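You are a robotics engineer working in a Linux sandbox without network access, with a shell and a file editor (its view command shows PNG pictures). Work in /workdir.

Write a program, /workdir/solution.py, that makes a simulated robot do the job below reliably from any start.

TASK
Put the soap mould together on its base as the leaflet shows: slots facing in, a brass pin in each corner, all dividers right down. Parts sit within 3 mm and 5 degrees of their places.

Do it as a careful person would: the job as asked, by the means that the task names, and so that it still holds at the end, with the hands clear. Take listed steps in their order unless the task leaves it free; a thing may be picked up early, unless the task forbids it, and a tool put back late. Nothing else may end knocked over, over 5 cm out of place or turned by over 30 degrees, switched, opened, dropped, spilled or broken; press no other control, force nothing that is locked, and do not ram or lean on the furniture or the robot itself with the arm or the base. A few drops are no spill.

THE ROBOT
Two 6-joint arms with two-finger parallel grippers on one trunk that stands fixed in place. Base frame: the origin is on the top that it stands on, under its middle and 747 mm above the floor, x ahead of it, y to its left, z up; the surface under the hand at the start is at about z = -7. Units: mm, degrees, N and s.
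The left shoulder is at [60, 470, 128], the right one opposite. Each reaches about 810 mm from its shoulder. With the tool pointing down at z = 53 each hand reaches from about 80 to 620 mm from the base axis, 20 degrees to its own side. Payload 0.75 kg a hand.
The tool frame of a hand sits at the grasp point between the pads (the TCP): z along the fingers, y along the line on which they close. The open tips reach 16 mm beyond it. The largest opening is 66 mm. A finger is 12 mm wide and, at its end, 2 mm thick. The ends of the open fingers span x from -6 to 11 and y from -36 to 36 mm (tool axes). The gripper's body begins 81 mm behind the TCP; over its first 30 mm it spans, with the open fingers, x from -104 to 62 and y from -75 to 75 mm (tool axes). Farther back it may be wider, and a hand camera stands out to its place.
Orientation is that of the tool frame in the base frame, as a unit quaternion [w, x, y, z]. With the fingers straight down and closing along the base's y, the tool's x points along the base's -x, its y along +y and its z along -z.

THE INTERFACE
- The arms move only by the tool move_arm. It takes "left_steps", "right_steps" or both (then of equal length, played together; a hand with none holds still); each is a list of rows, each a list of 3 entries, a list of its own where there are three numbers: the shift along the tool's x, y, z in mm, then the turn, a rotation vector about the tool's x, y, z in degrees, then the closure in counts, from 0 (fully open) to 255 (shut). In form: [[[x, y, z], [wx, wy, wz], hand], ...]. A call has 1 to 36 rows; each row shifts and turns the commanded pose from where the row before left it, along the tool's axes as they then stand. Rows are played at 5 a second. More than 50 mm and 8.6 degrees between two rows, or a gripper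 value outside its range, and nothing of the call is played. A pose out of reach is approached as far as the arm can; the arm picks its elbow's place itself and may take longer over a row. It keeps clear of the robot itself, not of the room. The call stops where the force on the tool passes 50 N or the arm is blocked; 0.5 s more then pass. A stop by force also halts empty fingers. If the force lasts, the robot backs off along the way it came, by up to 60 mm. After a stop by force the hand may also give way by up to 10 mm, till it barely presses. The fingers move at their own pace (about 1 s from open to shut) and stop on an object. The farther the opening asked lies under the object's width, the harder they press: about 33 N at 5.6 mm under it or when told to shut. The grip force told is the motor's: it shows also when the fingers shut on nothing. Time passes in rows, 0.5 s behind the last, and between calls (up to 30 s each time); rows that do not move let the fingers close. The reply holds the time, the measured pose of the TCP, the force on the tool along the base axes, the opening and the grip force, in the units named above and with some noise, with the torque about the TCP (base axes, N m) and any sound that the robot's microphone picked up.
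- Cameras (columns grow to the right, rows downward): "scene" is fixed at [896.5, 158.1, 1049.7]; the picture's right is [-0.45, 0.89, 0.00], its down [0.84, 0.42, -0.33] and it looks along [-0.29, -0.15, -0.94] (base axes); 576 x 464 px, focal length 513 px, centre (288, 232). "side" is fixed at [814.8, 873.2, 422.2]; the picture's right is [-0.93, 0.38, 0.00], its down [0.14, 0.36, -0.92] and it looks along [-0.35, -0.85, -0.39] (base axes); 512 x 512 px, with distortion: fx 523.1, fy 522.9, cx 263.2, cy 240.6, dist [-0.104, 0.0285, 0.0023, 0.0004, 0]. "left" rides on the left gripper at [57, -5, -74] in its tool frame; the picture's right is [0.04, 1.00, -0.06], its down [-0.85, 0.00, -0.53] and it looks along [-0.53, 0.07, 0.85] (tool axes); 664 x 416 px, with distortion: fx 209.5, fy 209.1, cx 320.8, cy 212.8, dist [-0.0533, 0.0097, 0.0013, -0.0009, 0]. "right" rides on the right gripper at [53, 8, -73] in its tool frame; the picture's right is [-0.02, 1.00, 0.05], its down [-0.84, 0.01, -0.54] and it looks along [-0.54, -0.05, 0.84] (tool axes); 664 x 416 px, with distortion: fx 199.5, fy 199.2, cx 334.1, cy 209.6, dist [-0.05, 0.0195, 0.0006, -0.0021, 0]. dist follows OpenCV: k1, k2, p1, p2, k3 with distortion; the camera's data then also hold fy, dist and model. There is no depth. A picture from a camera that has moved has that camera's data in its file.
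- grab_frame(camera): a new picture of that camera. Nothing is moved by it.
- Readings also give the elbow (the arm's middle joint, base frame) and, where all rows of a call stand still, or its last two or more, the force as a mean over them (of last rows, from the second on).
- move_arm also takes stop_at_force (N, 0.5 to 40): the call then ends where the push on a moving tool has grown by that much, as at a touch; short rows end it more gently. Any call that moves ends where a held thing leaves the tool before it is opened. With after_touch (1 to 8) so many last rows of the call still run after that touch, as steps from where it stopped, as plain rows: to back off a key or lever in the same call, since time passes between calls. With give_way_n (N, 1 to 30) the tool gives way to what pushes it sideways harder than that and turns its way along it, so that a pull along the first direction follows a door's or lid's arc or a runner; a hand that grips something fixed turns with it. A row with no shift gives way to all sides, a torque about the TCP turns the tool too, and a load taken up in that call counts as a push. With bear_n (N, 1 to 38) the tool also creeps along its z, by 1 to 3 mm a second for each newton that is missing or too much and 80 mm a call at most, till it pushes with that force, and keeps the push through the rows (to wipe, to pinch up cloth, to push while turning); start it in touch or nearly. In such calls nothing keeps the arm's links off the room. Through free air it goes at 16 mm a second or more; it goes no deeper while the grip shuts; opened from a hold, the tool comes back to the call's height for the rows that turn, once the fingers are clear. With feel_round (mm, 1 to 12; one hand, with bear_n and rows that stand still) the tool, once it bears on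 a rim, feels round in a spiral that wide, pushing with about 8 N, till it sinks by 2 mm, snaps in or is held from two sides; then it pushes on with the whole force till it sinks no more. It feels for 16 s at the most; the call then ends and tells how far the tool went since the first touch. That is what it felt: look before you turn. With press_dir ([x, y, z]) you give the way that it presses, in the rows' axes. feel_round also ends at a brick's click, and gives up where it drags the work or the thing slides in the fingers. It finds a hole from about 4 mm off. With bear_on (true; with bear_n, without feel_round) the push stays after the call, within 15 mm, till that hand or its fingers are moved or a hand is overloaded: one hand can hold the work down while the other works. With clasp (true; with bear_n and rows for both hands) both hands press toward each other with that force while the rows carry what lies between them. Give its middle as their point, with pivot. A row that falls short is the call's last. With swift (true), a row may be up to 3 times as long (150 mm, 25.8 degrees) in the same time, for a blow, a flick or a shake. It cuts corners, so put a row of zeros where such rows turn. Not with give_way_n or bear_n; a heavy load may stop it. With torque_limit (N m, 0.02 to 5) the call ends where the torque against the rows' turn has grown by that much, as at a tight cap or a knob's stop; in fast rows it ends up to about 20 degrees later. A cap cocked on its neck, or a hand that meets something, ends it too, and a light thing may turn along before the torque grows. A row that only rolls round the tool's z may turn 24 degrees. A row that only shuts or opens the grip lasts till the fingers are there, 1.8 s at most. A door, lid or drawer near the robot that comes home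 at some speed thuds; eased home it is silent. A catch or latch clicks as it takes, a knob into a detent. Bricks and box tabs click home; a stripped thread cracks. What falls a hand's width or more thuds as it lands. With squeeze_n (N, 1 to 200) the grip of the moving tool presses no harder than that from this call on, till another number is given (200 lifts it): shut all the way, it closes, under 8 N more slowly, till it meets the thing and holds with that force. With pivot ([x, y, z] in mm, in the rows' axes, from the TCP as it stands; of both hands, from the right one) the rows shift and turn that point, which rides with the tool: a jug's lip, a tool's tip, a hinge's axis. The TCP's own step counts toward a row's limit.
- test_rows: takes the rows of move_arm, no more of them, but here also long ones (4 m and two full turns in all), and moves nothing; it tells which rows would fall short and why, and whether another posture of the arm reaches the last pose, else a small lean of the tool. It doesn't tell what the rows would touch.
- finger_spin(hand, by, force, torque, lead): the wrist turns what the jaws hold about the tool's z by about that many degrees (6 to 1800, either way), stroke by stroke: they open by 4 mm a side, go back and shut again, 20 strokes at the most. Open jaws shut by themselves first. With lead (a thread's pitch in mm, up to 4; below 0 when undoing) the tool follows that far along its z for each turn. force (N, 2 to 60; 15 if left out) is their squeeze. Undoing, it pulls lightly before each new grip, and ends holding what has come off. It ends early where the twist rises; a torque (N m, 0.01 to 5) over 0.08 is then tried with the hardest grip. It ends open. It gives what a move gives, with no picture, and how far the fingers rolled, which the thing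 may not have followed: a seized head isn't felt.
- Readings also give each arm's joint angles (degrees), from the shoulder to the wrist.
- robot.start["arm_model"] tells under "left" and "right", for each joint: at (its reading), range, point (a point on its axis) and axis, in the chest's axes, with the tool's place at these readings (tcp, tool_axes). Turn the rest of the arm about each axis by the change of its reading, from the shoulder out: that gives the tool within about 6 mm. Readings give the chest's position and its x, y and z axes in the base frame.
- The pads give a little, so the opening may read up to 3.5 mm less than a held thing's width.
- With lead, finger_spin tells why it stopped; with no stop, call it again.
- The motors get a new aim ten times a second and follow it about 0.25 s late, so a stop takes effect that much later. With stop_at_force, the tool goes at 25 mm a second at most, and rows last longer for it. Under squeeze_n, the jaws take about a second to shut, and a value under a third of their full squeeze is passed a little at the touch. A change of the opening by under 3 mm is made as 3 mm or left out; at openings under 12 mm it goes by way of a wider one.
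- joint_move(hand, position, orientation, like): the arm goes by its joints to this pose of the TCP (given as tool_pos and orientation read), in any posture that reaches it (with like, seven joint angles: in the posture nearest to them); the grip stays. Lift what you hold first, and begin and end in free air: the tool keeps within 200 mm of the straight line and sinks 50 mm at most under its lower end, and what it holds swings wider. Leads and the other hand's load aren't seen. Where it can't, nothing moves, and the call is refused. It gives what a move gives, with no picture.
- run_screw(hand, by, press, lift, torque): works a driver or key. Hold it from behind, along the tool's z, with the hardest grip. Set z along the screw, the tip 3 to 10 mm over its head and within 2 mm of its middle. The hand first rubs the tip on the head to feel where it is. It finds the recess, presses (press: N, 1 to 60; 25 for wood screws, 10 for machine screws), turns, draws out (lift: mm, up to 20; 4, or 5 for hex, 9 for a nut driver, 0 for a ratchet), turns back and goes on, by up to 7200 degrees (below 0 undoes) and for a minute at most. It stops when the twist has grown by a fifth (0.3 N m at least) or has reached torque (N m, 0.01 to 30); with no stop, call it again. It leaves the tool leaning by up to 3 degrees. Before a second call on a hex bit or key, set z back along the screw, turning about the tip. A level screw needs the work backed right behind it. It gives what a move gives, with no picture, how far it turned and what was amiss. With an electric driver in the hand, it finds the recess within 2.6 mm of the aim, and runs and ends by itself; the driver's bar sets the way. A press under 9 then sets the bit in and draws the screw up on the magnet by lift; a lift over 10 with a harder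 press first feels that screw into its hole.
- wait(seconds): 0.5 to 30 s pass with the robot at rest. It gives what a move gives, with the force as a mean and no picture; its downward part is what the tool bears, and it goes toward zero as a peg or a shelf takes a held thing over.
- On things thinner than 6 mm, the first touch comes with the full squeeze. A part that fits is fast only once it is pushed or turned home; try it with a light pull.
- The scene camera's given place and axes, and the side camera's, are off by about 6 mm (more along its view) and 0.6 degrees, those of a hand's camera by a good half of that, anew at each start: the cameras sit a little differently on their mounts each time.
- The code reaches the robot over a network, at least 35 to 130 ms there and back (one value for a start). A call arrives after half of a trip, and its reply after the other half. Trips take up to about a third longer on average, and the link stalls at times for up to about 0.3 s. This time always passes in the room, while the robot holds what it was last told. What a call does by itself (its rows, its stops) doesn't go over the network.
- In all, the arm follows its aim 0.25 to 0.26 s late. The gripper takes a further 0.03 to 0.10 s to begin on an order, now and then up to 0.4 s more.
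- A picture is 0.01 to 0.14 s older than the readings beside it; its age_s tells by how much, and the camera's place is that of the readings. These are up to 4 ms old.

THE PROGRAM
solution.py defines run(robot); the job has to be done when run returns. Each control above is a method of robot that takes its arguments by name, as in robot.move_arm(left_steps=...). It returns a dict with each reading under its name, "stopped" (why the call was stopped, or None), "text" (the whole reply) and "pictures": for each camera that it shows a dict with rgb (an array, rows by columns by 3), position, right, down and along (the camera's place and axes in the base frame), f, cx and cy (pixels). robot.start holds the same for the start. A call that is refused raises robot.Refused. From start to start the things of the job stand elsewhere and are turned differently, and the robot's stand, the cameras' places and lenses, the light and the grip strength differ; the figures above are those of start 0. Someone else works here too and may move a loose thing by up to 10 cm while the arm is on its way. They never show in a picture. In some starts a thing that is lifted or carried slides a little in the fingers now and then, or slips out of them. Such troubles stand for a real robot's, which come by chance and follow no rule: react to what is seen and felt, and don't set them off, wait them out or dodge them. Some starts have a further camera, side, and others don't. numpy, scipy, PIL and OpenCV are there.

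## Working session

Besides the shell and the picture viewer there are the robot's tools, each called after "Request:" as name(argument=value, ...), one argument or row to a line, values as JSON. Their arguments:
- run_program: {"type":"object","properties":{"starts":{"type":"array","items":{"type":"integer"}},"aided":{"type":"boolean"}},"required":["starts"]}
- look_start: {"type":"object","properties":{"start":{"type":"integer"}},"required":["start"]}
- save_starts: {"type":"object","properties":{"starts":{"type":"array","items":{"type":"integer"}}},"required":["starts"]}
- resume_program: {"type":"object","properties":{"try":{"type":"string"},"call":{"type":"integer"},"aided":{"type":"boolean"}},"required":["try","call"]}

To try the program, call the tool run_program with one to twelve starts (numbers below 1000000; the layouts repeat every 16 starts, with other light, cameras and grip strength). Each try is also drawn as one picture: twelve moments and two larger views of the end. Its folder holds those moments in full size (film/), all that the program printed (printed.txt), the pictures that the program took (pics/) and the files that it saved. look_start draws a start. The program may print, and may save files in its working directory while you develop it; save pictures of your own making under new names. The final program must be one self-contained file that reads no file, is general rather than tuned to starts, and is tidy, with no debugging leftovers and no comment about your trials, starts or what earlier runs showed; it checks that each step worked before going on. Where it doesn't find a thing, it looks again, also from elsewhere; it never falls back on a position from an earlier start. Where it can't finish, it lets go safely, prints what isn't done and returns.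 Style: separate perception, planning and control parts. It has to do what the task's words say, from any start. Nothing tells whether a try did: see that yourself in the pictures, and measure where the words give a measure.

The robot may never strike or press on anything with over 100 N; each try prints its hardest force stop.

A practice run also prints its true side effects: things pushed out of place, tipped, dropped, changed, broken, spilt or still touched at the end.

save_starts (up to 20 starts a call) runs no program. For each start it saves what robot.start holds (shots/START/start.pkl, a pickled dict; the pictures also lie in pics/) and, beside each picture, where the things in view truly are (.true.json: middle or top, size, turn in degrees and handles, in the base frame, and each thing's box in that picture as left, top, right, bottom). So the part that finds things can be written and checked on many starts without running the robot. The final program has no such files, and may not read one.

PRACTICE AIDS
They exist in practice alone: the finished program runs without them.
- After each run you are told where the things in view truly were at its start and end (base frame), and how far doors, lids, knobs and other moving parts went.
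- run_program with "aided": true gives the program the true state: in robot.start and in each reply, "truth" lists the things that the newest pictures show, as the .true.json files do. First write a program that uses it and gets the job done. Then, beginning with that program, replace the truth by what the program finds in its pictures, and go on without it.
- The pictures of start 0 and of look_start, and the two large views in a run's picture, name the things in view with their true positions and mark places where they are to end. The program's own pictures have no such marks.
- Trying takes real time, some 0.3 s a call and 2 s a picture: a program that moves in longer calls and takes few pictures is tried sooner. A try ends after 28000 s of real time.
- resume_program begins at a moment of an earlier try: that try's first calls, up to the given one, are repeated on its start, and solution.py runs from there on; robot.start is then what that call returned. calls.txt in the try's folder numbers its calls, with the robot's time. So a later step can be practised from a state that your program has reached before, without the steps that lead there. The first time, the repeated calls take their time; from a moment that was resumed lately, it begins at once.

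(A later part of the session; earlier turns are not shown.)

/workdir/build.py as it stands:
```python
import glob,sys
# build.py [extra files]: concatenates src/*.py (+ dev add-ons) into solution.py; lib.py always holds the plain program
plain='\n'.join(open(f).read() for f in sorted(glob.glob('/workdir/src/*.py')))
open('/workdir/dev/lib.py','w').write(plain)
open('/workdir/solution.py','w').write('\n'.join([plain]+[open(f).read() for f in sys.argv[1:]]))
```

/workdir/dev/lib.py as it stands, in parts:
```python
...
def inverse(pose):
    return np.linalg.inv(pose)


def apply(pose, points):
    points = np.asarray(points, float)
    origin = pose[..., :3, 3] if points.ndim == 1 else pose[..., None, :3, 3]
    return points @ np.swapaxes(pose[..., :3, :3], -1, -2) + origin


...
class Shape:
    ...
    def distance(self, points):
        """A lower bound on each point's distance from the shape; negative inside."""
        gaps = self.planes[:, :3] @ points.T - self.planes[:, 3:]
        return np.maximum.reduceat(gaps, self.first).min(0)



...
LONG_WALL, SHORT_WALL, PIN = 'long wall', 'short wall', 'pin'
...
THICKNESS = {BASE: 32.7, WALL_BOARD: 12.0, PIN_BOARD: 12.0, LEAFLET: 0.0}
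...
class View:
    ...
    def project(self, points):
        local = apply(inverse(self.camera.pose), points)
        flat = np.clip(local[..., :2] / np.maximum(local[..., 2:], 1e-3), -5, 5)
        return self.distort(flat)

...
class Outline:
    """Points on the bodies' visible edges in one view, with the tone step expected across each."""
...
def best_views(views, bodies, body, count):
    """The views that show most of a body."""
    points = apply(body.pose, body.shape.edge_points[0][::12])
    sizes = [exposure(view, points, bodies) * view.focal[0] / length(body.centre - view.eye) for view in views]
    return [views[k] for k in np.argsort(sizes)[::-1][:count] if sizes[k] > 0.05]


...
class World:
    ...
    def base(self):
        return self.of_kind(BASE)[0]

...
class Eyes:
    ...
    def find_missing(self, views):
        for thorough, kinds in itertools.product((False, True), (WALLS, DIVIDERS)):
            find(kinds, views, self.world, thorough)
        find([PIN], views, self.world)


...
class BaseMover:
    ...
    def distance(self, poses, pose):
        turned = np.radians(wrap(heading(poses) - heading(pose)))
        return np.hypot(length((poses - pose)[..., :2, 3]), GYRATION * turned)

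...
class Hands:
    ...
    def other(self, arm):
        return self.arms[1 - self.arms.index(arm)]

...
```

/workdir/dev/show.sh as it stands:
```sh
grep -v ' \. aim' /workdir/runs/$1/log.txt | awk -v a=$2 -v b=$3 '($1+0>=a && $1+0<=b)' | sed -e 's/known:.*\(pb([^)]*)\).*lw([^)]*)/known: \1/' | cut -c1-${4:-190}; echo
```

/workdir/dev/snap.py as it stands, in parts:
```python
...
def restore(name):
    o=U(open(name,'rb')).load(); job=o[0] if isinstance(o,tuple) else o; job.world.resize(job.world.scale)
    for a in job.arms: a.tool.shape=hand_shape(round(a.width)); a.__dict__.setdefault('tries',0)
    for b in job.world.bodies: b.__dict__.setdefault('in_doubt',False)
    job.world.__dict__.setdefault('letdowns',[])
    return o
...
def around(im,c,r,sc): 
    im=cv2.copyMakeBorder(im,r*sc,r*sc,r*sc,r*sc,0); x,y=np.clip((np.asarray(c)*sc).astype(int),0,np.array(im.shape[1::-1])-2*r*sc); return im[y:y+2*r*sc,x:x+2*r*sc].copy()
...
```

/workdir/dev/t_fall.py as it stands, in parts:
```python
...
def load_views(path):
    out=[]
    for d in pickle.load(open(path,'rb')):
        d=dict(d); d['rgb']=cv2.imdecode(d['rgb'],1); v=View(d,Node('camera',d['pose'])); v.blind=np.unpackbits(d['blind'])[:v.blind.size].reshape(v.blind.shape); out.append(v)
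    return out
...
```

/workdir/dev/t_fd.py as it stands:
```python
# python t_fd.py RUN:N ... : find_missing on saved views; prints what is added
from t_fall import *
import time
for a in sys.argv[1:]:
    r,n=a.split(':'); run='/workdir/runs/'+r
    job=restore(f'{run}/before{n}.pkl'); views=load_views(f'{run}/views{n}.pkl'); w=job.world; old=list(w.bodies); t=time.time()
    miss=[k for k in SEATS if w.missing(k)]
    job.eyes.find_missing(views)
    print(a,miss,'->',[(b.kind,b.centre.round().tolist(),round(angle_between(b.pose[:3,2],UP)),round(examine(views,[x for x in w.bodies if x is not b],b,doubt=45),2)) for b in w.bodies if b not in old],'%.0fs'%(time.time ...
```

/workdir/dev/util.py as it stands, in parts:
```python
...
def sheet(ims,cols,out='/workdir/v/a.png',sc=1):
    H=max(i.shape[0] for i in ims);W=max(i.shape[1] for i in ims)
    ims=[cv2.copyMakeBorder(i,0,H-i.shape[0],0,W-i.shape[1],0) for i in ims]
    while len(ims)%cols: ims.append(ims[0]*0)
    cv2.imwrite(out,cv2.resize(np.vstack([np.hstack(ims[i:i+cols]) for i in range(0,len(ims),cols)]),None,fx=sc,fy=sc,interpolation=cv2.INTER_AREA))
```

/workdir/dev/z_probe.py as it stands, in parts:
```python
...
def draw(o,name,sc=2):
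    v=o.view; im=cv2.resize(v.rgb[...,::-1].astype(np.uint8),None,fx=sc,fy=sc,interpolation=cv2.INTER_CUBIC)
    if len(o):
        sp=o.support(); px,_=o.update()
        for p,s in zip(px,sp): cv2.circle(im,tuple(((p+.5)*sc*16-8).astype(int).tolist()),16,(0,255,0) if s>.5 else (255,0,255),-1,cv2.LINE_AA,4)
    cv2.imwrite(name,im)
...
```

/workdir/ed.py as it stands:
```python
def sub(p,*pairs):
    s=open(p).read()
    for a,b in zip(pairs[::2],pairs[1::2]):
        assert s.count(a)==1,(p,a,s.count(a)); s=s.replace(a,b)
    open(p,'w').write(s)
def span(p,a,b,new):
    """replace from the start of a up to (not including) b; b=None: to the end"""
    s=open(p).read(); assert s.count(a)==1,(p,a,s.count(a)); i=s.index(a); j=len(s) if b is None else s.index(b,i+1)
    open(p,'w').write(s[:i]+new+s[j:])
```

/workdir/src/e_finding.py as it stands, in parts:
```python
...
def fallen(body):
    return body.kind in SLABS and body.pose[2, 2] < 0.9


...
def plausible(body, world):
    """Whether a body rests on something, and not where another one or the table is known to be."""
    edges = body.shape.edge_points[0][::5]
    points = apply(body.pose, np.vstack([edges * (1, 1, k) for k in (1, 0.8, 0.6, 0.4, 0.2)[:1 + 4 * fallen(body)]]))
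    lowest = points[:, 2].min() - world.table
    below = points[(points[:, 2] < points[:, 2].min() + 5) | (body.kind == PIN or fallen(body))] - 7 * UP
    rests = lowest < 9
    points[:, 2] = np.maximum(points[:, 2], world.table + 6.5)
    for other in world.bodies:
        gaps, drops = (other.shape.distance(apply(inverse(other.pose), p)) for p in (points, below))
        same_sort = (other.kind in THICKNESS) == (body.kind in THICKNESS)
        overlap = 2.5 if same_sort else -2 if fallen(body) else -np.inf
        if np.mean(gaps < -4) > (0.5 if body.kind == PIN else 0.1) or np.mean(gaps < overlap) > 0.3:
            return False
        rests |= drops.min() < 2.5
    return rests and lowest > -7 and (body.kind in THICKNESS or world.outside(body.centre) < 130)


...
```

```bash
cd /workdir/dev; export OMP_NUM_THREADS=1 OPENBLAS_NUM_THREADS=1; python t_self.py
```

```text
028_start60 439 FORCE 4 [-85.1  -3.6 152.9  63.6  36.4  33.3] [139.9 144.0 194.2] 0.9
029_start16 316 meet 4 [ -21.1   -2.5  148.3   37.7   75.5 -171.4] [ 97.5 100.5 215.2] 1.7
029_start23 205 FORCE 2 [ 57.3 -11.0 149.2  -2.6  41.0 -61.3] [128.0 127.4 201.3] 0.9
029_start23 225 meet 6 [   8.3   -7.8  150.5   26.3   49.3 -132.8] [113.0 110.4 200.4] 2.0
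029_start28 363 meet 30 [ -16.5   -6.1  150.1   30.9   71.8 -153.1] [ 85.9  85.2 204.2] 44.5
029_start28 372 meet 10 [ -15.4   -3.9  150.6   31.2   68.8 -153.0] [ 87.7  85.4 204.1] 38.1
029_start28 389 meet 15 [ 56.0 -27.3 153.3  -1.6  52.4 120.0] [ 88.0  87.3 158.3] 3.2
029_start28 397 meet 3 [ 53.5 -24.4 153.8   0.8  49.9 115.9] [ 89.8  88.9 162.3] 3.6
029_start28 420 meet 3 [ 57.0 -22.8 153.2  -0.6  49.4 -59.7] [ 95.4  94.7 167.5] 3.5
029_start28 443 meet 8 [ -0.5 -22.5 153.7  21.4  60.7  50.1] [ 74.0  74.0 166.2] 17.3
029_start28 446 meet 7 [ -1.1 -19.8 154.3  22.0  58.4  48.2] [ 75.8  75.1 168.9] 19.1
029_start28 477 meet 6 [ 58.4 -16.0 155.5   1.1  39.9 120.6] [100.8  99.2 169.9] 1.9
tightest fine ones
029_start31 407  14 [114.1 -45.1 155.1 -34.3  89.8 -57.9] [ 45.7  63.2 111.7] 3.5
027_start58 31  29 [  18.9  -49.6  159.3  -26.2   35.1 -142.2] [51.4 51.3 92.8] 0.6
026_start42 115  27 [  -2.1  -52.9  155.1  -17.7   44.1 -164.0] [53.8 67.9 90.1] 1.3
029_start19 282  17 [ 77.9 -61.0 154.5 -31.2  80.3 -66.0] [54.1 79.7 66.2] 1.0
027_start53 948  24 [ 66.9 -56.2 149.2   1.0  59.5 164.1] [ 64.3 162.2  83.8] 0.4
029_start16 334  16 [107.9 -43.8 150.0 -29.6  88.2 -40.1] [ 66.5  86.0 123.8] 0.4
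029_start28 358  18 [ 88.9 -51.8 152.5 -31.8  79.4 -47.2] [67.4 96.0 96.2] 0.2
027_start58 86  10 [  10.2  -44.4  151.9  -27.3   47.8 -135.8] [ 68.6  79.7 119.2] 0.4
029_start28 444  5 [ -0.5 -22.5 153.7  21.4  60.7  50.1] [ 74.0  74.0 166.2] 17.3
026_start42 30  16 [  21.1  -46.0  157.0  -17.1   28.3 -143.3] [ 75.8  75.7 105.9] 0.6
```

```bash
cd /workdir/dev; export OMP_NUM_THREADS=1 OPENBLAS_NUM_THREADS=1; cat t_fall.py; cat > t_fv.py <<'E'
# python t_fv.py RUN:N : find_missing on saved views; draws what is added
from t_fall import *
r,n=sys.argv[1].split(':'); run='/workdir/runs/'+r
job=restore(f'{run}/before{n}.pkl'); views=load_views(f'{run}/views{n}.pkl'); w=job.world; old=list(w.bodies)
job.eyes.find_missing(views)
for b in w.bodies:
    if b not in old:
        rest=[x for x in w.bodies if x is not b]; print(inverse(w.base.pose)@b.pose)
        ims=[around(draw(Outline(v,w.bodies,[b],spacing=2.5),3),v.project(b.centre),70,3) for v in best_views(views,rest,b,6)]
        sheet(ims,3)
E
python t_fv.py 029_start28:153; bash show.sh 029_start28 130 175
```

```text
from snap import *
def load_views(path):
    out=[]
    for d in pickle.load(open(path,'rb')):
        d=dict(d); d['rgb']=cv2.imdecode(d['rgb'],1); v=View(d,Node('camera',d['pose'])); v.blind=np.unpackbits(d['blind'])[:v.blind.size].reshape(v.blind.shape); out.append(v)
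    return out
def known(w): return ' '.join(f"{b.kind[0]}{b.kind.split()[-1][0]}({b.centre[0]:.0f},{b.centre[1]:.0f},{b.centre[2]:.0f};{angle_between(b.pose[:3,2],UP):.0f})" for b in w.bodies)
if __name__=='__main__':
    run='/workdir/runs/'+sys.argv[1]; n=sys.argv[2]
    job=restore(f'{run}/before{n}.pkl'); views=load_views(f'{run}/views{n}.pkl'); w=job.world
    print(len(views),known(w),[k for k in SEATS if w.missing(k)])
    job.eyes.find_missing(views); print(known(w),[k for k in SEATS if w.missing(k)])
    sheet([cv2.resize(draw(Outline(v,w.bodies),1),(664,416)) for v in views[:1]+views[1:][-5:]],2)
[[ 1.0  0.0 -0.0 45.2]
 [-0.0  0.0 -1.0 68.8]
 [-0.0  1.0  0.0  3.3]
 [ 0.0  0.0  0.0  1.0]]
 132   330   TAKE cross divider@[341.0 351.5 37.0] g(pad[0.0 0.0 50.2] z[-0.0 0.0 -1.0] x[1.0 -0.0 -0.0] w4.2)
 133   331     width 3.20 inhand [0.3 0.0 -0.3 0.0 0.3 0.0]
 135   333   o021 ev 0.70 0.80 d [-0.1 0.1 0.1 -0.2 0.2 -0.1] r 1
 135   333 PUT_DOWN left [529.3 348.0 7.0]/93/14
 137   342  o022 ev 0.93 0.63 d [0.1 0.0 0.0 0.2 -0.1 0.1] r 1
 143   350  o023 ev 0.00 0.77 d [0.8 0.2 0.0 0.0 -0.0 -0.1] r 2
 143   350  TROUBLE the cross divider is not seen where it should be
 145   354 TAKE_STOCK
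 147   359  FOLLOW_STANDS 
 147   359    moved ev 0.63 0.72 0.84
 153   374  FIND_MISSING 
 153   374  o024 missing []
 153   374   known: pb(461,352,14;0) pp(544,495,-1;83) pp(560,326,42;0) pp(561,378,42;1) pp(584,278,13;82) ll(201,-44,125;0) cd(552,139,30;89)
 153   374 RESULT plan inf squeeze 200 tilt 89.30 z 37.95
 153   374 NUDGE left cross divider@[552.4 138.7 30.4] [549.1 151.7 46.3]/-90/168 [16.7 10.9 0.0]
 163   423  o025 ev 0.95 0.78 d [-12.5 -2.1 -0.2 0.6 0.6 0.4] r 0
 163   423 RESULT plan inf squeeze 200 tilt 89.96 z 37.80
 163   423 NUDGE left cross divider@[552.9 138.2 30.2] [549.6 151.2 46.3]/-90/168 [-119.8 -7.4 0.0]
 170   452  o026 ev 0.33 0.65 d [8.2 1.1 -0.0 -0.0 -0.4 -0.2] r 1
 170   452  TROUBLE the cross divider is not seen where it should be
 173   458 TAKE_STOCK
```

View /workdir/v/a.png

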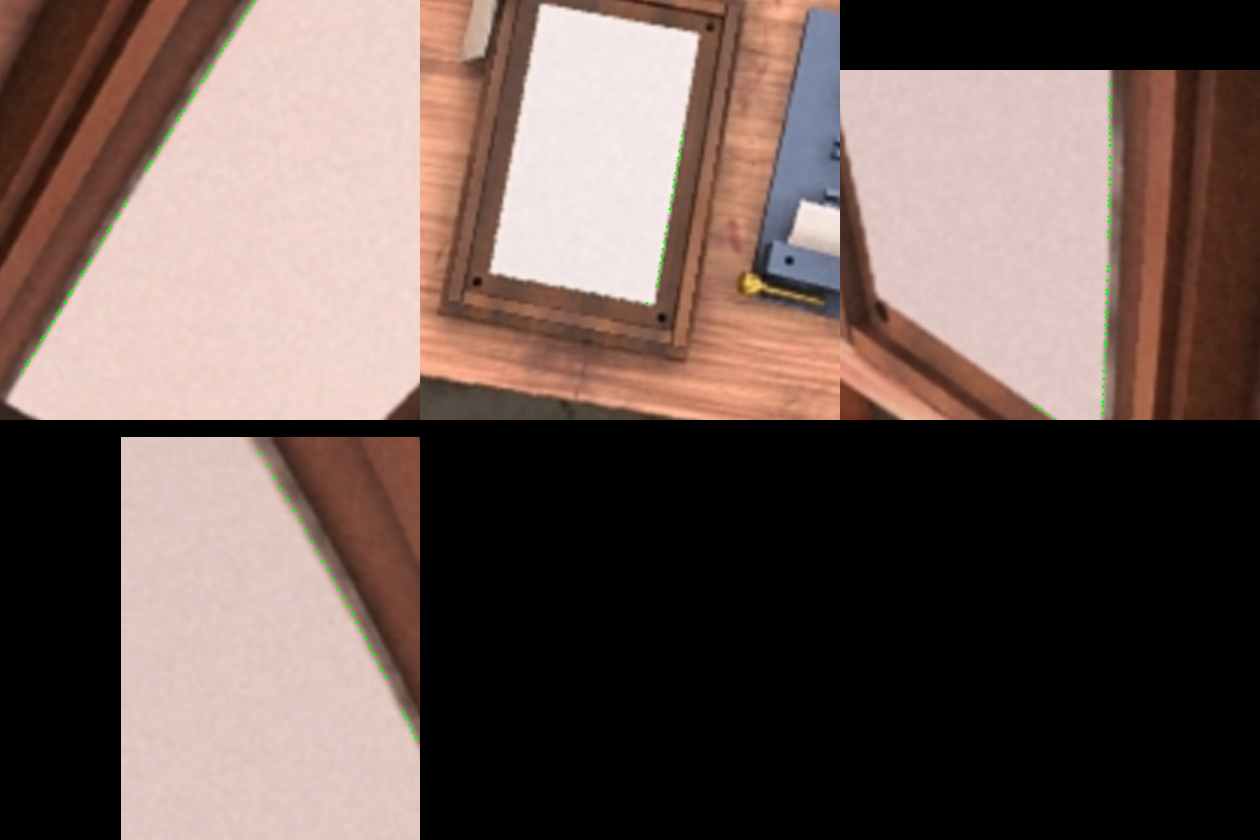

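```bash
cd /workdir; export OMP_NUM_THREADS=1 OPENBLAS_NUM_THREADS=1; python - <<'E'
from ed import *
sub('src/e_finding.py',
"""        gaps, drops = (other.shape.distance(apply(inverse(other.pose), p)) for p in (points, below))
        same_sort = (other.kind in THICKNESS) == (body.kind in THICKNESS)
        overlap = 2.5 if same_sort else -2 if fallen(body) else -np.inf
        if np.mean(gaps < -4) > (0.5 if body.kind == PIN else 0.1) or np.mean(gaps < overlap) > 0.3:
            return False
""",
"""        gaps, drops, core = (other.shape.distance(apply(inverse(other.pose), p))
                             for p in (points, below, [body.centre]))
        same_sort = (other.kind in THICKNESS) == (body.kind in THICKNESS)
        sunk = np.mean(gaps < -4) > (0.5 if body.kind == PIN else 0.1) or (fallen(body) and core[0] < -0.8)
        if sunk or (same_sort and np.mean(gaps < 2.5) > 0.3):
            return False
""")
E
python build.py; cd dev; ls ../runs/029_start28/before* ../runs/029_start31/before* | tr '\n' ' '; echo; (python t_fd.py 029_start28:153 028_start91:779 028_start91:689 & python t_fd.py 028_start91:794 028_start69:698 028_start66:722; wait); grep -h "known" ../runs/029_start31/log.txt | sed -e 's/known:.*cd/cd/' | cut -c1-80
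```

```text
../runs/029_start28/before122.pkl ../runs/029_start28/before153.pkl ../runs/029_start28/before184.pkl ../runs/029_start28/before204.pkl ../runs/029_start28/before225.pkl ../runs/029_start28/before248.pkl ../runs/029_start28/before312.pkl ../runs/029_start28/before326.pkl ../runs/029_start28/before348.pkl ../runs/029_start28/before362.pkl ../runs/029_start28/before388.pkl ../runs/029_start28/before415.pkl ../runs/029_start28/before442.pkl ../runs/029_start28/before46.pkl ../runs/029_start28/before469.pkl ../runs/029_start28/before516.pkl ../runs/029_start31/before136.pkl ../runs/029_start31/before143.pkl ../runs/029_start31/before177.pkl ../runs/029_start31/before205.pkl ../runs/029_start31/before228.pkl ../runs/029_start31/before240.pkl ../runs/029_start31/before284.pkl ../runs/029_start31/before337.pkl ../runs/029_start31/before411.pkl ../runs/029_start31/before449.pkl ../runs/029_start31/before47.pkl ../runs/029_start31/before495.pkl 
029_start28:153 ['cross divider'] -> [('cross divider', [517.0, 348.0, 19.0], 70, np.float64(0.65))] 13s
028_start91:779 ['cross divider'] -> [('cross divider', [552.0, 232.0, 29.0], 89, np.float64(0.61))] 14s
028_start91:689 ['cross divider'] -> [('cross divider', [527.0, 235.0, 28.0], 63, np.float64(0.66))] 16s
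028_start91:794 ['cross divider'] -> [('cross divider', [552.0, 231.0, 29.0], 89, np.float64(0.63))] 27s
028_start69:698 ['cross divider'] -> [('cross divider', [511.0, 311.0, 26.0], 61, np.float64(0.58))] 15s
028_start66:722 ['cross divider'] -> [('cross divider', [351.0, 58.0, 2.0], 91, np.float64(0.89))] 19s
  47   130   cd(313,367,33;0) pp(522,357,40;1) pp(521,411,38;3) pp(518,460,40;1)
 143   363   cd(449,52,28;88) pp(565,325,-3;84)
 177   462   cd(449,52,27;92) pp(565,325,-3;84) ll(199,45,122;0)
 205   558   cd(449,52,27;91)
 228   639   cd(449,35,25;86) ll(199,44,122;0)
 240   693   cd(300,89,-5;86)
 284   830   cd(300,121,-6;89)
 337   987   cd(299,192,-6;89)
 411  1200   cd(404,222,59;0)
 449  1278   cd(233,-366,-6;87)
 495  1387   cd(234,-367,-8;91) ll(197,47,122;0)
```

```bash
cd /workdir/dev; export OMP_NUM_THREADS=1 OPENBLAS_NUM_THREADS=1; (python t_fd.py 029_start31:136 029_start31:177 029_start31:205 029_start31:228 029_start31:240 & python t_fd.py 029_start28:184 029_start28:204 029_start28:225 029_start28:248 029_start31:449; wait); bash show.sh 029_start31 240 412 | grep -E "NUDGE|RESULT|TROUBLE|PICK"
```

```text
029_start28:184 [] -> [] 0s
029_start28:204 [] -> [] 0s
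029_start28:225 [] -> [] 0s
029_start28:248 ['cross divider'] -> [('cross divider', [517.0, 348.0, 19.0], 70, np.float64(0.78))] 16s
029_start31:449 ['cross divider'] -> [('cross divider', [382.0, 385.0, 21.0], 90, np.float64(0.66)), ('cross divider', [233.0, -366.0, -6.0], 87, np.float64(0.6))] 16s
029_start31:136 ['pin', 'cross divider'] -> [('cross divider', [300.0, 91.0, -7.0], 86, np.float64(0.52))] 19s
029_start31:177 [] -> [] 0s
029_start31:205 ['cross divider'] -> [('cross divider', [300.0, 89.0, -5.0], 87, np.float64(0.59))] 16s
029_start31:228 [] -> [] 0s
029_start31:240 ['cross divider'] -> [('cross divider', [300.0, 89.0, -5.0], 86, np.float64(0.53))] 14s
 240   693 RESULT plan inf squeeze 200 tilt 85.78 z 4.65
 240   693 NUDGE left cross divider@[300.1 89.0 -5.4] [294.9 92.3 10.3]/-90/168 [-0.2 20.0 0.0]
 247   729 RESULT plan inf squeeze 12 tilt 88.59 z 2.31
 247   729 NUDGE left cross divider@[298.7 108.0 -7.7] [293.6 111.2 8.3]/-90/168 [0.5 -20.0 0.0]
 254   748 RESULT plan inf squeeze 200 tilt 89.93 z 2.47
 254   748 NUDGE left cross divider@[300.7 85.7 -7.6] [295.6 88.9 8.7]/-90/168 [-0.6 20.0 0.0]
 263   772 RESULT plan inf squeeze 12 tilt 90.54 z 2.04
 263   772 NUDGE left cross divider@[299.7 102.6 -8.0] [294.5 105.8 8.3]/-90/168 [-0.6 20.0 0.0]
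 270   792 RESULT plan inf squeeze 200 tilt 91.11 z 2.65
 270   792 PICK cost inf
 270   792  TROUBLE no cross divider can be reached
 284   830 RESULT plan inf squeeze 200 tilt 89.27 z 4.10
 284   830 NUDGE left cross divider@[299.9 120.5 -5.9] [294.8 123.7 10.2]/-90/168 [-0.6 20.0 0.0]
 291   870 RESULT plan inf squeeze 200 tilt 91.07 z 3.58
 291   870 NUDGE left cross divider@[297.4 138.0 -6.4] [292.2 141.1 10.0]/-90/168 [-0.6 20.0 0.0]
 299   892 RESULT plan inf squeeze 12 tilt 91.54 z 3.23
 299   892 NUDGE left cross divider@[297.0 157.0 -6.8] [291.9 160.2 9.7]/-90/168 [-0.4 20.0 0.0]
 306   911 RESULT plan inf squeeze 12 tilt 90.98 z 2.78
 306   911 NUDGE left cross divider@[298.0 176.0 -7.2] [292.9 179.2 9.1]/-90/168 [-0.5 20.0 0.0]
 313   929 RESULT plan inf squeeze 200 tilt 91.65 z 3.31
 326   956 RESULT plan inf squeeze 12 tilt 91.65 z 3.31
 326   956 PICK cost inf
 326   956  TROUBLE no cross divider can be reached
 337   987 RESULT plan inf squeeze 12 tilt 89.33 z 4.07
 337   987 NUDGE left cross divider@[298.8 192.2 -6.0] [293.6 195.4 10.2]/-90/168 [0.6 -20.0 0.0]
 345  1029 RESULT plan inf squeeze 12 tilt 91.63 z 3.89
 345  1029 NUDGE left cross divider@[299.5 170.4 -6.1] [294.4 173.5 10.3]/-90/168 [-0.7 20.0 0.0]
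 352  1046 RESULT plan inf squeeze 12 tilt 92.09 z 3.97
 352  1046 NUDGE left cross divider@[300.2 190.2 -6.1] [295.1 186.5 10.5]/90/168 [13.6 14.6 0.0]
 359  1079 RESULT plan 4.23 squeeze 200 tilt 92.24 z 4.23
 359  1079 PICK cost 4.2
 359  1079  PICK left cross divider@[307.4 202.9 -5.8] g(pad[-46.2 -4.6 20.9] z[0.4 0.9 -0.0] x[-0.9 0.4 -0.0] w41.8)
 368  1092 RESULT picked
 388  1141 RESULT handed
 398  1164  TROUBLE the cross divider is not seen where it should be
 411  1200 PICK cost 0.0
 411  1200  PICK left cross divider@[272.6 373.9 34.8] g(pad[0.0 0.0 49.5] z[0.0 0.0 -1.0] x[-1.0 0.0 -0.0] w4.1)
```

```bash
cd /workdir; grep -h '!!' runs/02[5-9]_start*/log.txt | sed -e 's/^ *[0-9]* *[0-9]* *//' | cut -c1-110 | head -40; cat dev/trace_body.py | head -150
```

```text
!! stopped in row 7 (left hand): the held thing left the tool; the commanded pose is now the measured one
!! stopped in row 8 (right hand): the held thing left the tool; the commanded pose is now the measured one
!! stopped in row 9 (right hand): the held thing left the tool; the commanded pose is now the measured one
!! stopped in row 9 (right hand): the held thing left the tool; the commanded pose is now the measured one
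!! stopped in row 6 (left hand): the held thing left the tool; the commanded pose is now the measured one
!! stopped in row 1 (left hand): the force on the tool passed its limit at 65 N (the readings are from after t
!! heard: thud
!! stopped in row 9 (right hand): the held thing left the tool; the commanded pose is now the measured one
!! left hand out of reach, approached as far as the arm can: row 1 (row 1: the arm can't take that pose from t
!! stopped in row 10 (right hand): the held thing left the tool; the commanded pose is now the measured one
!! stopped in row 9 (right hand): the held thing left the tool; the commanded pose is now the measured one
!! right hand out of reach, approached as far as the arm can: row 1 (row 1: the arm can't take that pose from 
!! stopped in row 3 (left hand): the held thing left the tool; the commanded pose is now the measured one
!! stopped in row 26 (right hand): the arm was blocked (hand on something outside); the commanded pose is now 
!! stopped in row 31 (right hand): the arm was blocked (forearm on something outside); the commanded pose is n
!! right hand out of reach, approached as far as the arm can: row 4 (row 4: the arm would meet the robot's bod
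!! right hand out of reach, approached as far as the arm can: row 31 (row 31: joint 6 at its end (1 is at the 
!! right hand out of reach, approached as far as the arm can: row 31 (row 31: joint 6 at its end (1 is at the 
!! stopped in row 1 (right hand): the force on the tool passed its limit at 56 N (the readings are from after 
!! right hand out of reach, approached as far as the arm can: row 5 (row 5: the arm would meet the robot's bod
!! right hand out of reach, approached as far as the arm can: row 23 (row 23: the arm would meet the robot's b
!! right hand out of reach, approached as far as the arm can: row 1 (row 1: the arm would meet the robot's bod
!! right hand out of reach, approached as far as the arm can: row 8 (row 8: the arm would meet the robot's bod
!! right hand out of reach, approached as far as the arm can: row 9 (row 9: the arm would meet the robot's bod
!! right hand out of reach, approached as far as the arm can: row 8 (row 8: the arm would meet the robot's bod
!! right hand out of reach, approached as far as the arm can: row 9 (row 9: the arm would meet the robot's bod
!! right hand out of reach, approached as far as the arm can: row 9 (row 9: the arm would meet the robot's bod
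!! right hand out of reach, approached as far as the arm can: row 18 (row 18: joint 5 at its end (1 is at the 
!! right hand out of reach, approached as far as the arm can: row 8 (row 8: joint 5 at its end (1 is at the sh
!! right hand out of reach, approached as far as the arm can: row 15 (row 15: the arm would meet the robot's b
!! right hand out of reach, approached as far as the arm can: row 2 (row 2: the arm would meet the robot's bod
!! right hand out of reach, approached as far as the arm can: row 2 (row 2: the arm would meet the robot's bod
!! right hand out of reach, approached as far as the arm can: row 2 (row 2: the arm would meet the robot's bod
!! right hand out of reach, approached as far as the arm can: row 2 (row 2: the arm would meet the robot's bod
!! right hand out of reach, approached as far as the arm can: row 3 (row 3: the arm would meet the robot's bod
!! right hand out of reach, approached as far as the arm can: row 2 (row 2: the arm would meet the robot's bod
!! right hand out of reach, approached as far as the arm can: row 2 (row 2: the arm would meet the robot's bod
!! right hand out of reach, approached as far as the arm can: row 4 (row 4: the arm would meet the robot's bod
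!! right hand out of reach, approached as far as the arm can: row 1 (row 1: the arm would meet the robot's bod
!! right hand out of reach, approached as far as the arm can: row 6 (row 6: the arm would meet the robot's bod
# dev tracing: wraps the program's classes; writes log.txt, overlays oNNN.jpg and snapshots sNNN.pkl
import pickle,time,traceback,functools
np.set_printoptions(precision=1,suppress=True,linewidth=250,floatmode='fixed')
_S=dict(n=0,calls=0,clock=0,truth=None,job=None,seat=None,depth=0,outl=None); _LOG=open('log.txt','w')
def _f(v): return '['+' '.join(f'{x:.1f}' for x in np.ravel(v))+']'
def _log(*a): print(f"{_S['calls']:4d} {_S['clock']:5.0f}"+' '*_S['depth'],*[_f(x) if isinstance(x,(np.ndarray,tuple)) else f'{x:.2f}' if isinstance(x,(float,np.floating)) else x for x in a],file=_LOG,flush=True)
def _draw(o,sc=2):
    v=o.view; im=cv2.resize(v.rgb[...,::-1].astype(np.uint8),None,fx=sc,fy=sc,interpolation=cv2.INTER_CUBIC)
    if len(o):
        sp=o.support(); px,_=o.update()
        for p,s in zip(px,sp): cv2.circle(im,tuple(((p+.5)*sc*16-8).astype(int).tolist()),16,(0,255,0) if s>.5 else (255,0,255),-1,cv2.LINE_AA,4)
    return im
class _Robot:
    def __init__(s,r): s.r=r; s.start=r.start; s.Refused=r.Refused
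    def __getattr__(s,name):
        if name.startswith('__'): raise AttributeError(name)
        def call(**k):
            r=getattr(s.r,name)(**k); _S['calls']+=1; _S['clock']=r.get('clock',_S['clock'])
            if r.get('truth'): _S['truth']=r['truth']
            if name=='grab_frame': _S.setdefault('pics',[]).append(r['pictures'][k['camera']])
            else:
                odd=[l for l in r['text'].split('\n') if any(w in l.lower() for w in('sound','heard','thud','click','stopped','short'))]
                if odd: _log('!!',' | '.join(odd)[:300])
            return r
        return call
class _P(pickle.Pickler):
    def persistent_id(s,o):
        if isinstance(o,_Robot): return 'robot'
        if isinstance(o,Transfers): return 'transfers'
        if isinstance(o,Shape): return 'shape'
    def reducer_override(s,o):
        if isinstance(o,type) and globals().get(o.__name__) is o and o.__name__ in('Node','Body','Arm','World','Seat','Eyes','Hands','Job','Linkage','Grasps','Freedom'): return eval,(f"__import__('sys')._classes['{o.__name__}']",)
        return NotImplemented
class _U(pickle.Unpickler):
    def persistent_load(s,i): return _S.get('robot') if i=='robot' else None
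def _save(name,obj):
    try: _P(open(name,'wb')).dump(obj)
    except Exception as e: _log('save failed',repr(e))
def _restore(name):
    import sys; sys._classes=globals(); o=_U(open(name,'rb')).load(); job=o[0] if isinstance(o,tuple) else o; job.world.resize(job.world.scale)
    for a in job.arms: a.tool.shape=hand_shape(round(a.width)); a.__dict__.setdefault('tries',0)
    for b in job.world.bodies: b.__dict__.setdefault('in_doubt',False)
    job.world.__dict__.setdefault('letdowns',[])
    return o
def _short(x):
    if isinstance(x,Arm): return x.side
    if isinstance(x,Seat): _S['seat']=x; return f'seat({x.kind} {x.place[0]:.0f},{x.place[1]:.0f})'
    if isinstance(x,Node): return f'{x.kind}@{_f(x.centre)}'
    if isinstance(x,Grasps): return f'g(pad{_f(apply(x.poses,PAD))} z{_f(x.poses[:3,2])} x{_f(x.poses[:3,0])} w{x.widths:.1f})'
    if isinstance(x,np.ndarray) and x.shape[-2:]==(4,4): x=x.reshape(-1,4,4)[-1]; return f'{_f(x[:3,3])}/{heading(x):.0f}/{angle_between(x[:3,2],UP):.0f}'
    if isinstance(x,np.ndarray): return _f(x)
    if isinstance(x,tuple) and hasattr(x,'cost'): return f'cost {x.cost:.1f}'
    return str(x)[:30] if isinstance(x,(str,int,float)) else ''
def _wrap(cls,name,after=None,before=None):
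    if not hasattr(cls,name): return
    f=getattr(cls,name)
    def g(self,*a,**k):
        if before: before(self,*a)
        _log(name.upper(),*map(_short,a)); _S['depth']+=1
        try: r=f(self,*a,**k)
        except Trouble as e:
            if not hasattr(e,'told'): e.told=1; _log('TROUBLE',e)
            raise
        finally: _S['depth']-=1
        if after: after(self,r,*a)
        return r
    setattr(cls,name,g)
_w0,_o0=Eyes.watch,Eyes.outlines
def _outl(self,*a): _S['outl']=r=_o0(self,*a); return r
def _watch(self,arms,anchors,subject,*a,**k):
    _S['n']+=1; n=_S['n']; _S['pics']=[]; l0=subject.node.local; _save(f's{n:03d}.pkl',(_S['job'],arms,anchors,subject,a,k,_S['calls'])); r=_w0(self,arms,anchors,subject,*a,**k)
    cv2.imwrite(f'o{n:03d}.jpg',np.hstack([_draw(o) for o in _S['outl']])); b=subject.node; s=_S['seat']
    rel=('rel',to_twist(s.relative(b))) if s is not None and s.kind==b.kind and length(s.relative(b)[:2,3])<15 else ()
    _log(f'o{n:03d}',f'ev {r[0]:.2f} {r[1]:.2f} d',to_twist(inverse(subject.offset)@inverse(l0)@b.local@subject.offset),'r',*[round(length((x.tool.pose-x.tool.local)[:3,3])) for x in arms],*rel); return r
Eyes.watch,Eyes.outlines=_watch,_outl
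def _state(job,*a): _log('  known:',' '.join(f"{b.kind[0]}{b.kind.split()[-1][0]}({b.centre[0]:.0f},{b.centre[1]:.0f},{b.centre[2]:.0f};{angle_between(b.pose[:3,2],UP):.0f})" for b in job.world.bodies))
def _sheet(self,r,views):
    _S['n']+=1; ims=[cv2.resize(_draw(Outline(v,self.world.bodies),1),(664,416)) for v in views[:1]+views[1:][-5:]]; ims+=[ims[0]*0]*(6-len(ims))
    cv2.imwrite(f"o{_S['n']:03d}.jpg",np.vstack([np.hstack(ims[:3]),np.hstack(ims[3:])])); _log(f"o{_S['n']:03d} missing",[k for k in SEATS if self.world.missing(k)])
def _fits(ss): return ' '.join(s.kind[0]+s.kind.split()[-1][0]+(_f(s.misfit(s.occupant)) if s.occupant else '-') for s in ss)
def _chk(job,*a): _save(f"job{_S['calls']}.pkl",job)
for _n in('pick','hand_over','insert','put_down','drag','push_down','show','nudge'): _wrap(Hands,_n)
_wrap(Hands,'post_watcher',lambda s,r,w,ps,*a:_log('  dist',[round(length((x.tool.pose@x.mount)[:3,3]-ps[0][:3,3])) for x in r],'q',w.joints))
_wrap(Job,'survey',_state); _wrap(Job,'take_stock',_state,_chk); _wrap(Job,'fetch',None,_chk); _wrap(Job,'deliver',None,_chk); _wrap(Job,'pick'); _wrap(Job,'repair',None,_chk); _wrap(Job,'inspect',lambda j,r,ss:_log('  fit',_fits(ss)),_chk); _wrap(Eyes,'follow_stands',lambda e,r,v:_log('  moved',*map(_short,r),'ev',*[evidence(e.outlines([v],[b]),b) for b in e.world.stands])); _wrap(Job,'make_ready',lambda j,r:_log('  base',_short(j.world.base.pose)),_chk); _wrap(Eyes,'find_missing',_sheet)
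_wrap(BaseMover,'best_pose',lambda m,r:_log('  home',_short(m.home),'target',_short(r),m.costs(np.array([m.home,r]))))
_wrap(Arm,'take',lambda a,r,p,g:_log('  width',a.width,'inhand',to_twist(p.local@g.poses)))
_p0=Arm.press
def _press(self,f,*a,**k): z=self.tool.pose[:3,3]; _p0(self,f,*a,**k); _log('press',np.min(np.array(f)[:,2]),'moved',self.tool.pose[:3,3]-z)
Arm.press=_press
_wrap(Insertion,'scrape')
for _n in('enter','work_down','press_home'): _wrap(Insertion,_n,lambda s,r,*a:None if r else _log('  failed'),lambda s,*a:_S.update(ins=s))
_s0=Arm.slide
def _slide(self,pose,*a,**k):
    _s0(self,pose,*a,**k); i=_S.get('ins')
    if i is not None and i.part is self.load:
        I=inverse(i.seat.pose); g=to_twist(I@pose@i.part.local); t=to_twist(I@i.part.pose); _log('. aim',g[:3],'err',t-g)
Arm.slide=_slide
_f0=Arm.follow; _J=[]
def _follow(self,path,learning=.35):
    r0,w0,d0=self.reading,self.way,self.drift; _f0(self,path,learning); _J.append((self.side,_S['calls'],learning,len(path),self.load.kind if self.load else '',r0,w0,d0,np.array(path[-1])-self.offsets,self.way,self.command,self.reading))
Arm.follow=_follow
_fm=Eyes.find_missing
def _fm2(self,views):
    pickle.dump([dict(rgb=v.raw,f=v.focal[0],fy=v.focal[1],cx=v.middle[0]+.5,cy=v.middle[1]+.5,dist=v.lens,pose=v.camera.pose,blind=np.packbits(v.blind)) for v in views],open(f"views{_S['calls']}.pkl",'wb')); _save(f"before{_S['calls']}.pkl",_S['job']); _fm(self,views)
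Eyes.find_missing=_fm2
_v0=View.__init__
def _vi(self,p,c): _v0(self,p,c); self.raw=cv2.imencode('.png',np.asarray(p['rgb'],np.uint8))[1]
View.__init__=_vi
MOST_SETBACKS=4
_i0=Job.__init__
def _init(self,robot):
    _S['job']=self
    if not robot.start.get('clock',0): _i0(self,robot)
    else:
        name=open('/workdir/dev/resume.txt').read().strip(); o=_restore(name); self.__dict__.update((o[0] if isinstance(o,tuple) else o).__dict__); self.transfers={k:Transfers(k,self.world,self.arms) for k in SEATS}
        _S['calls']=int(name.split('job')[-1][:-4]); Job.survey=lambda s:None
Job.__init__=_init
_run0=run
def run(robot):
    t=time.process_time(); _S['robot']=_Robot(robot)
    try: _run0(_S['robot'])
    except Exception: _log(traceback.format_exc()); print('CRASH',traceback.format_exc()[-300:])
    w=_S['job'].world; pickle.dump(_J,open('joints.pkl','wb'))
    if w.of_kind(BASE): _log('END cpu',round(time.process_time()-t),_fits(w.seats))
```

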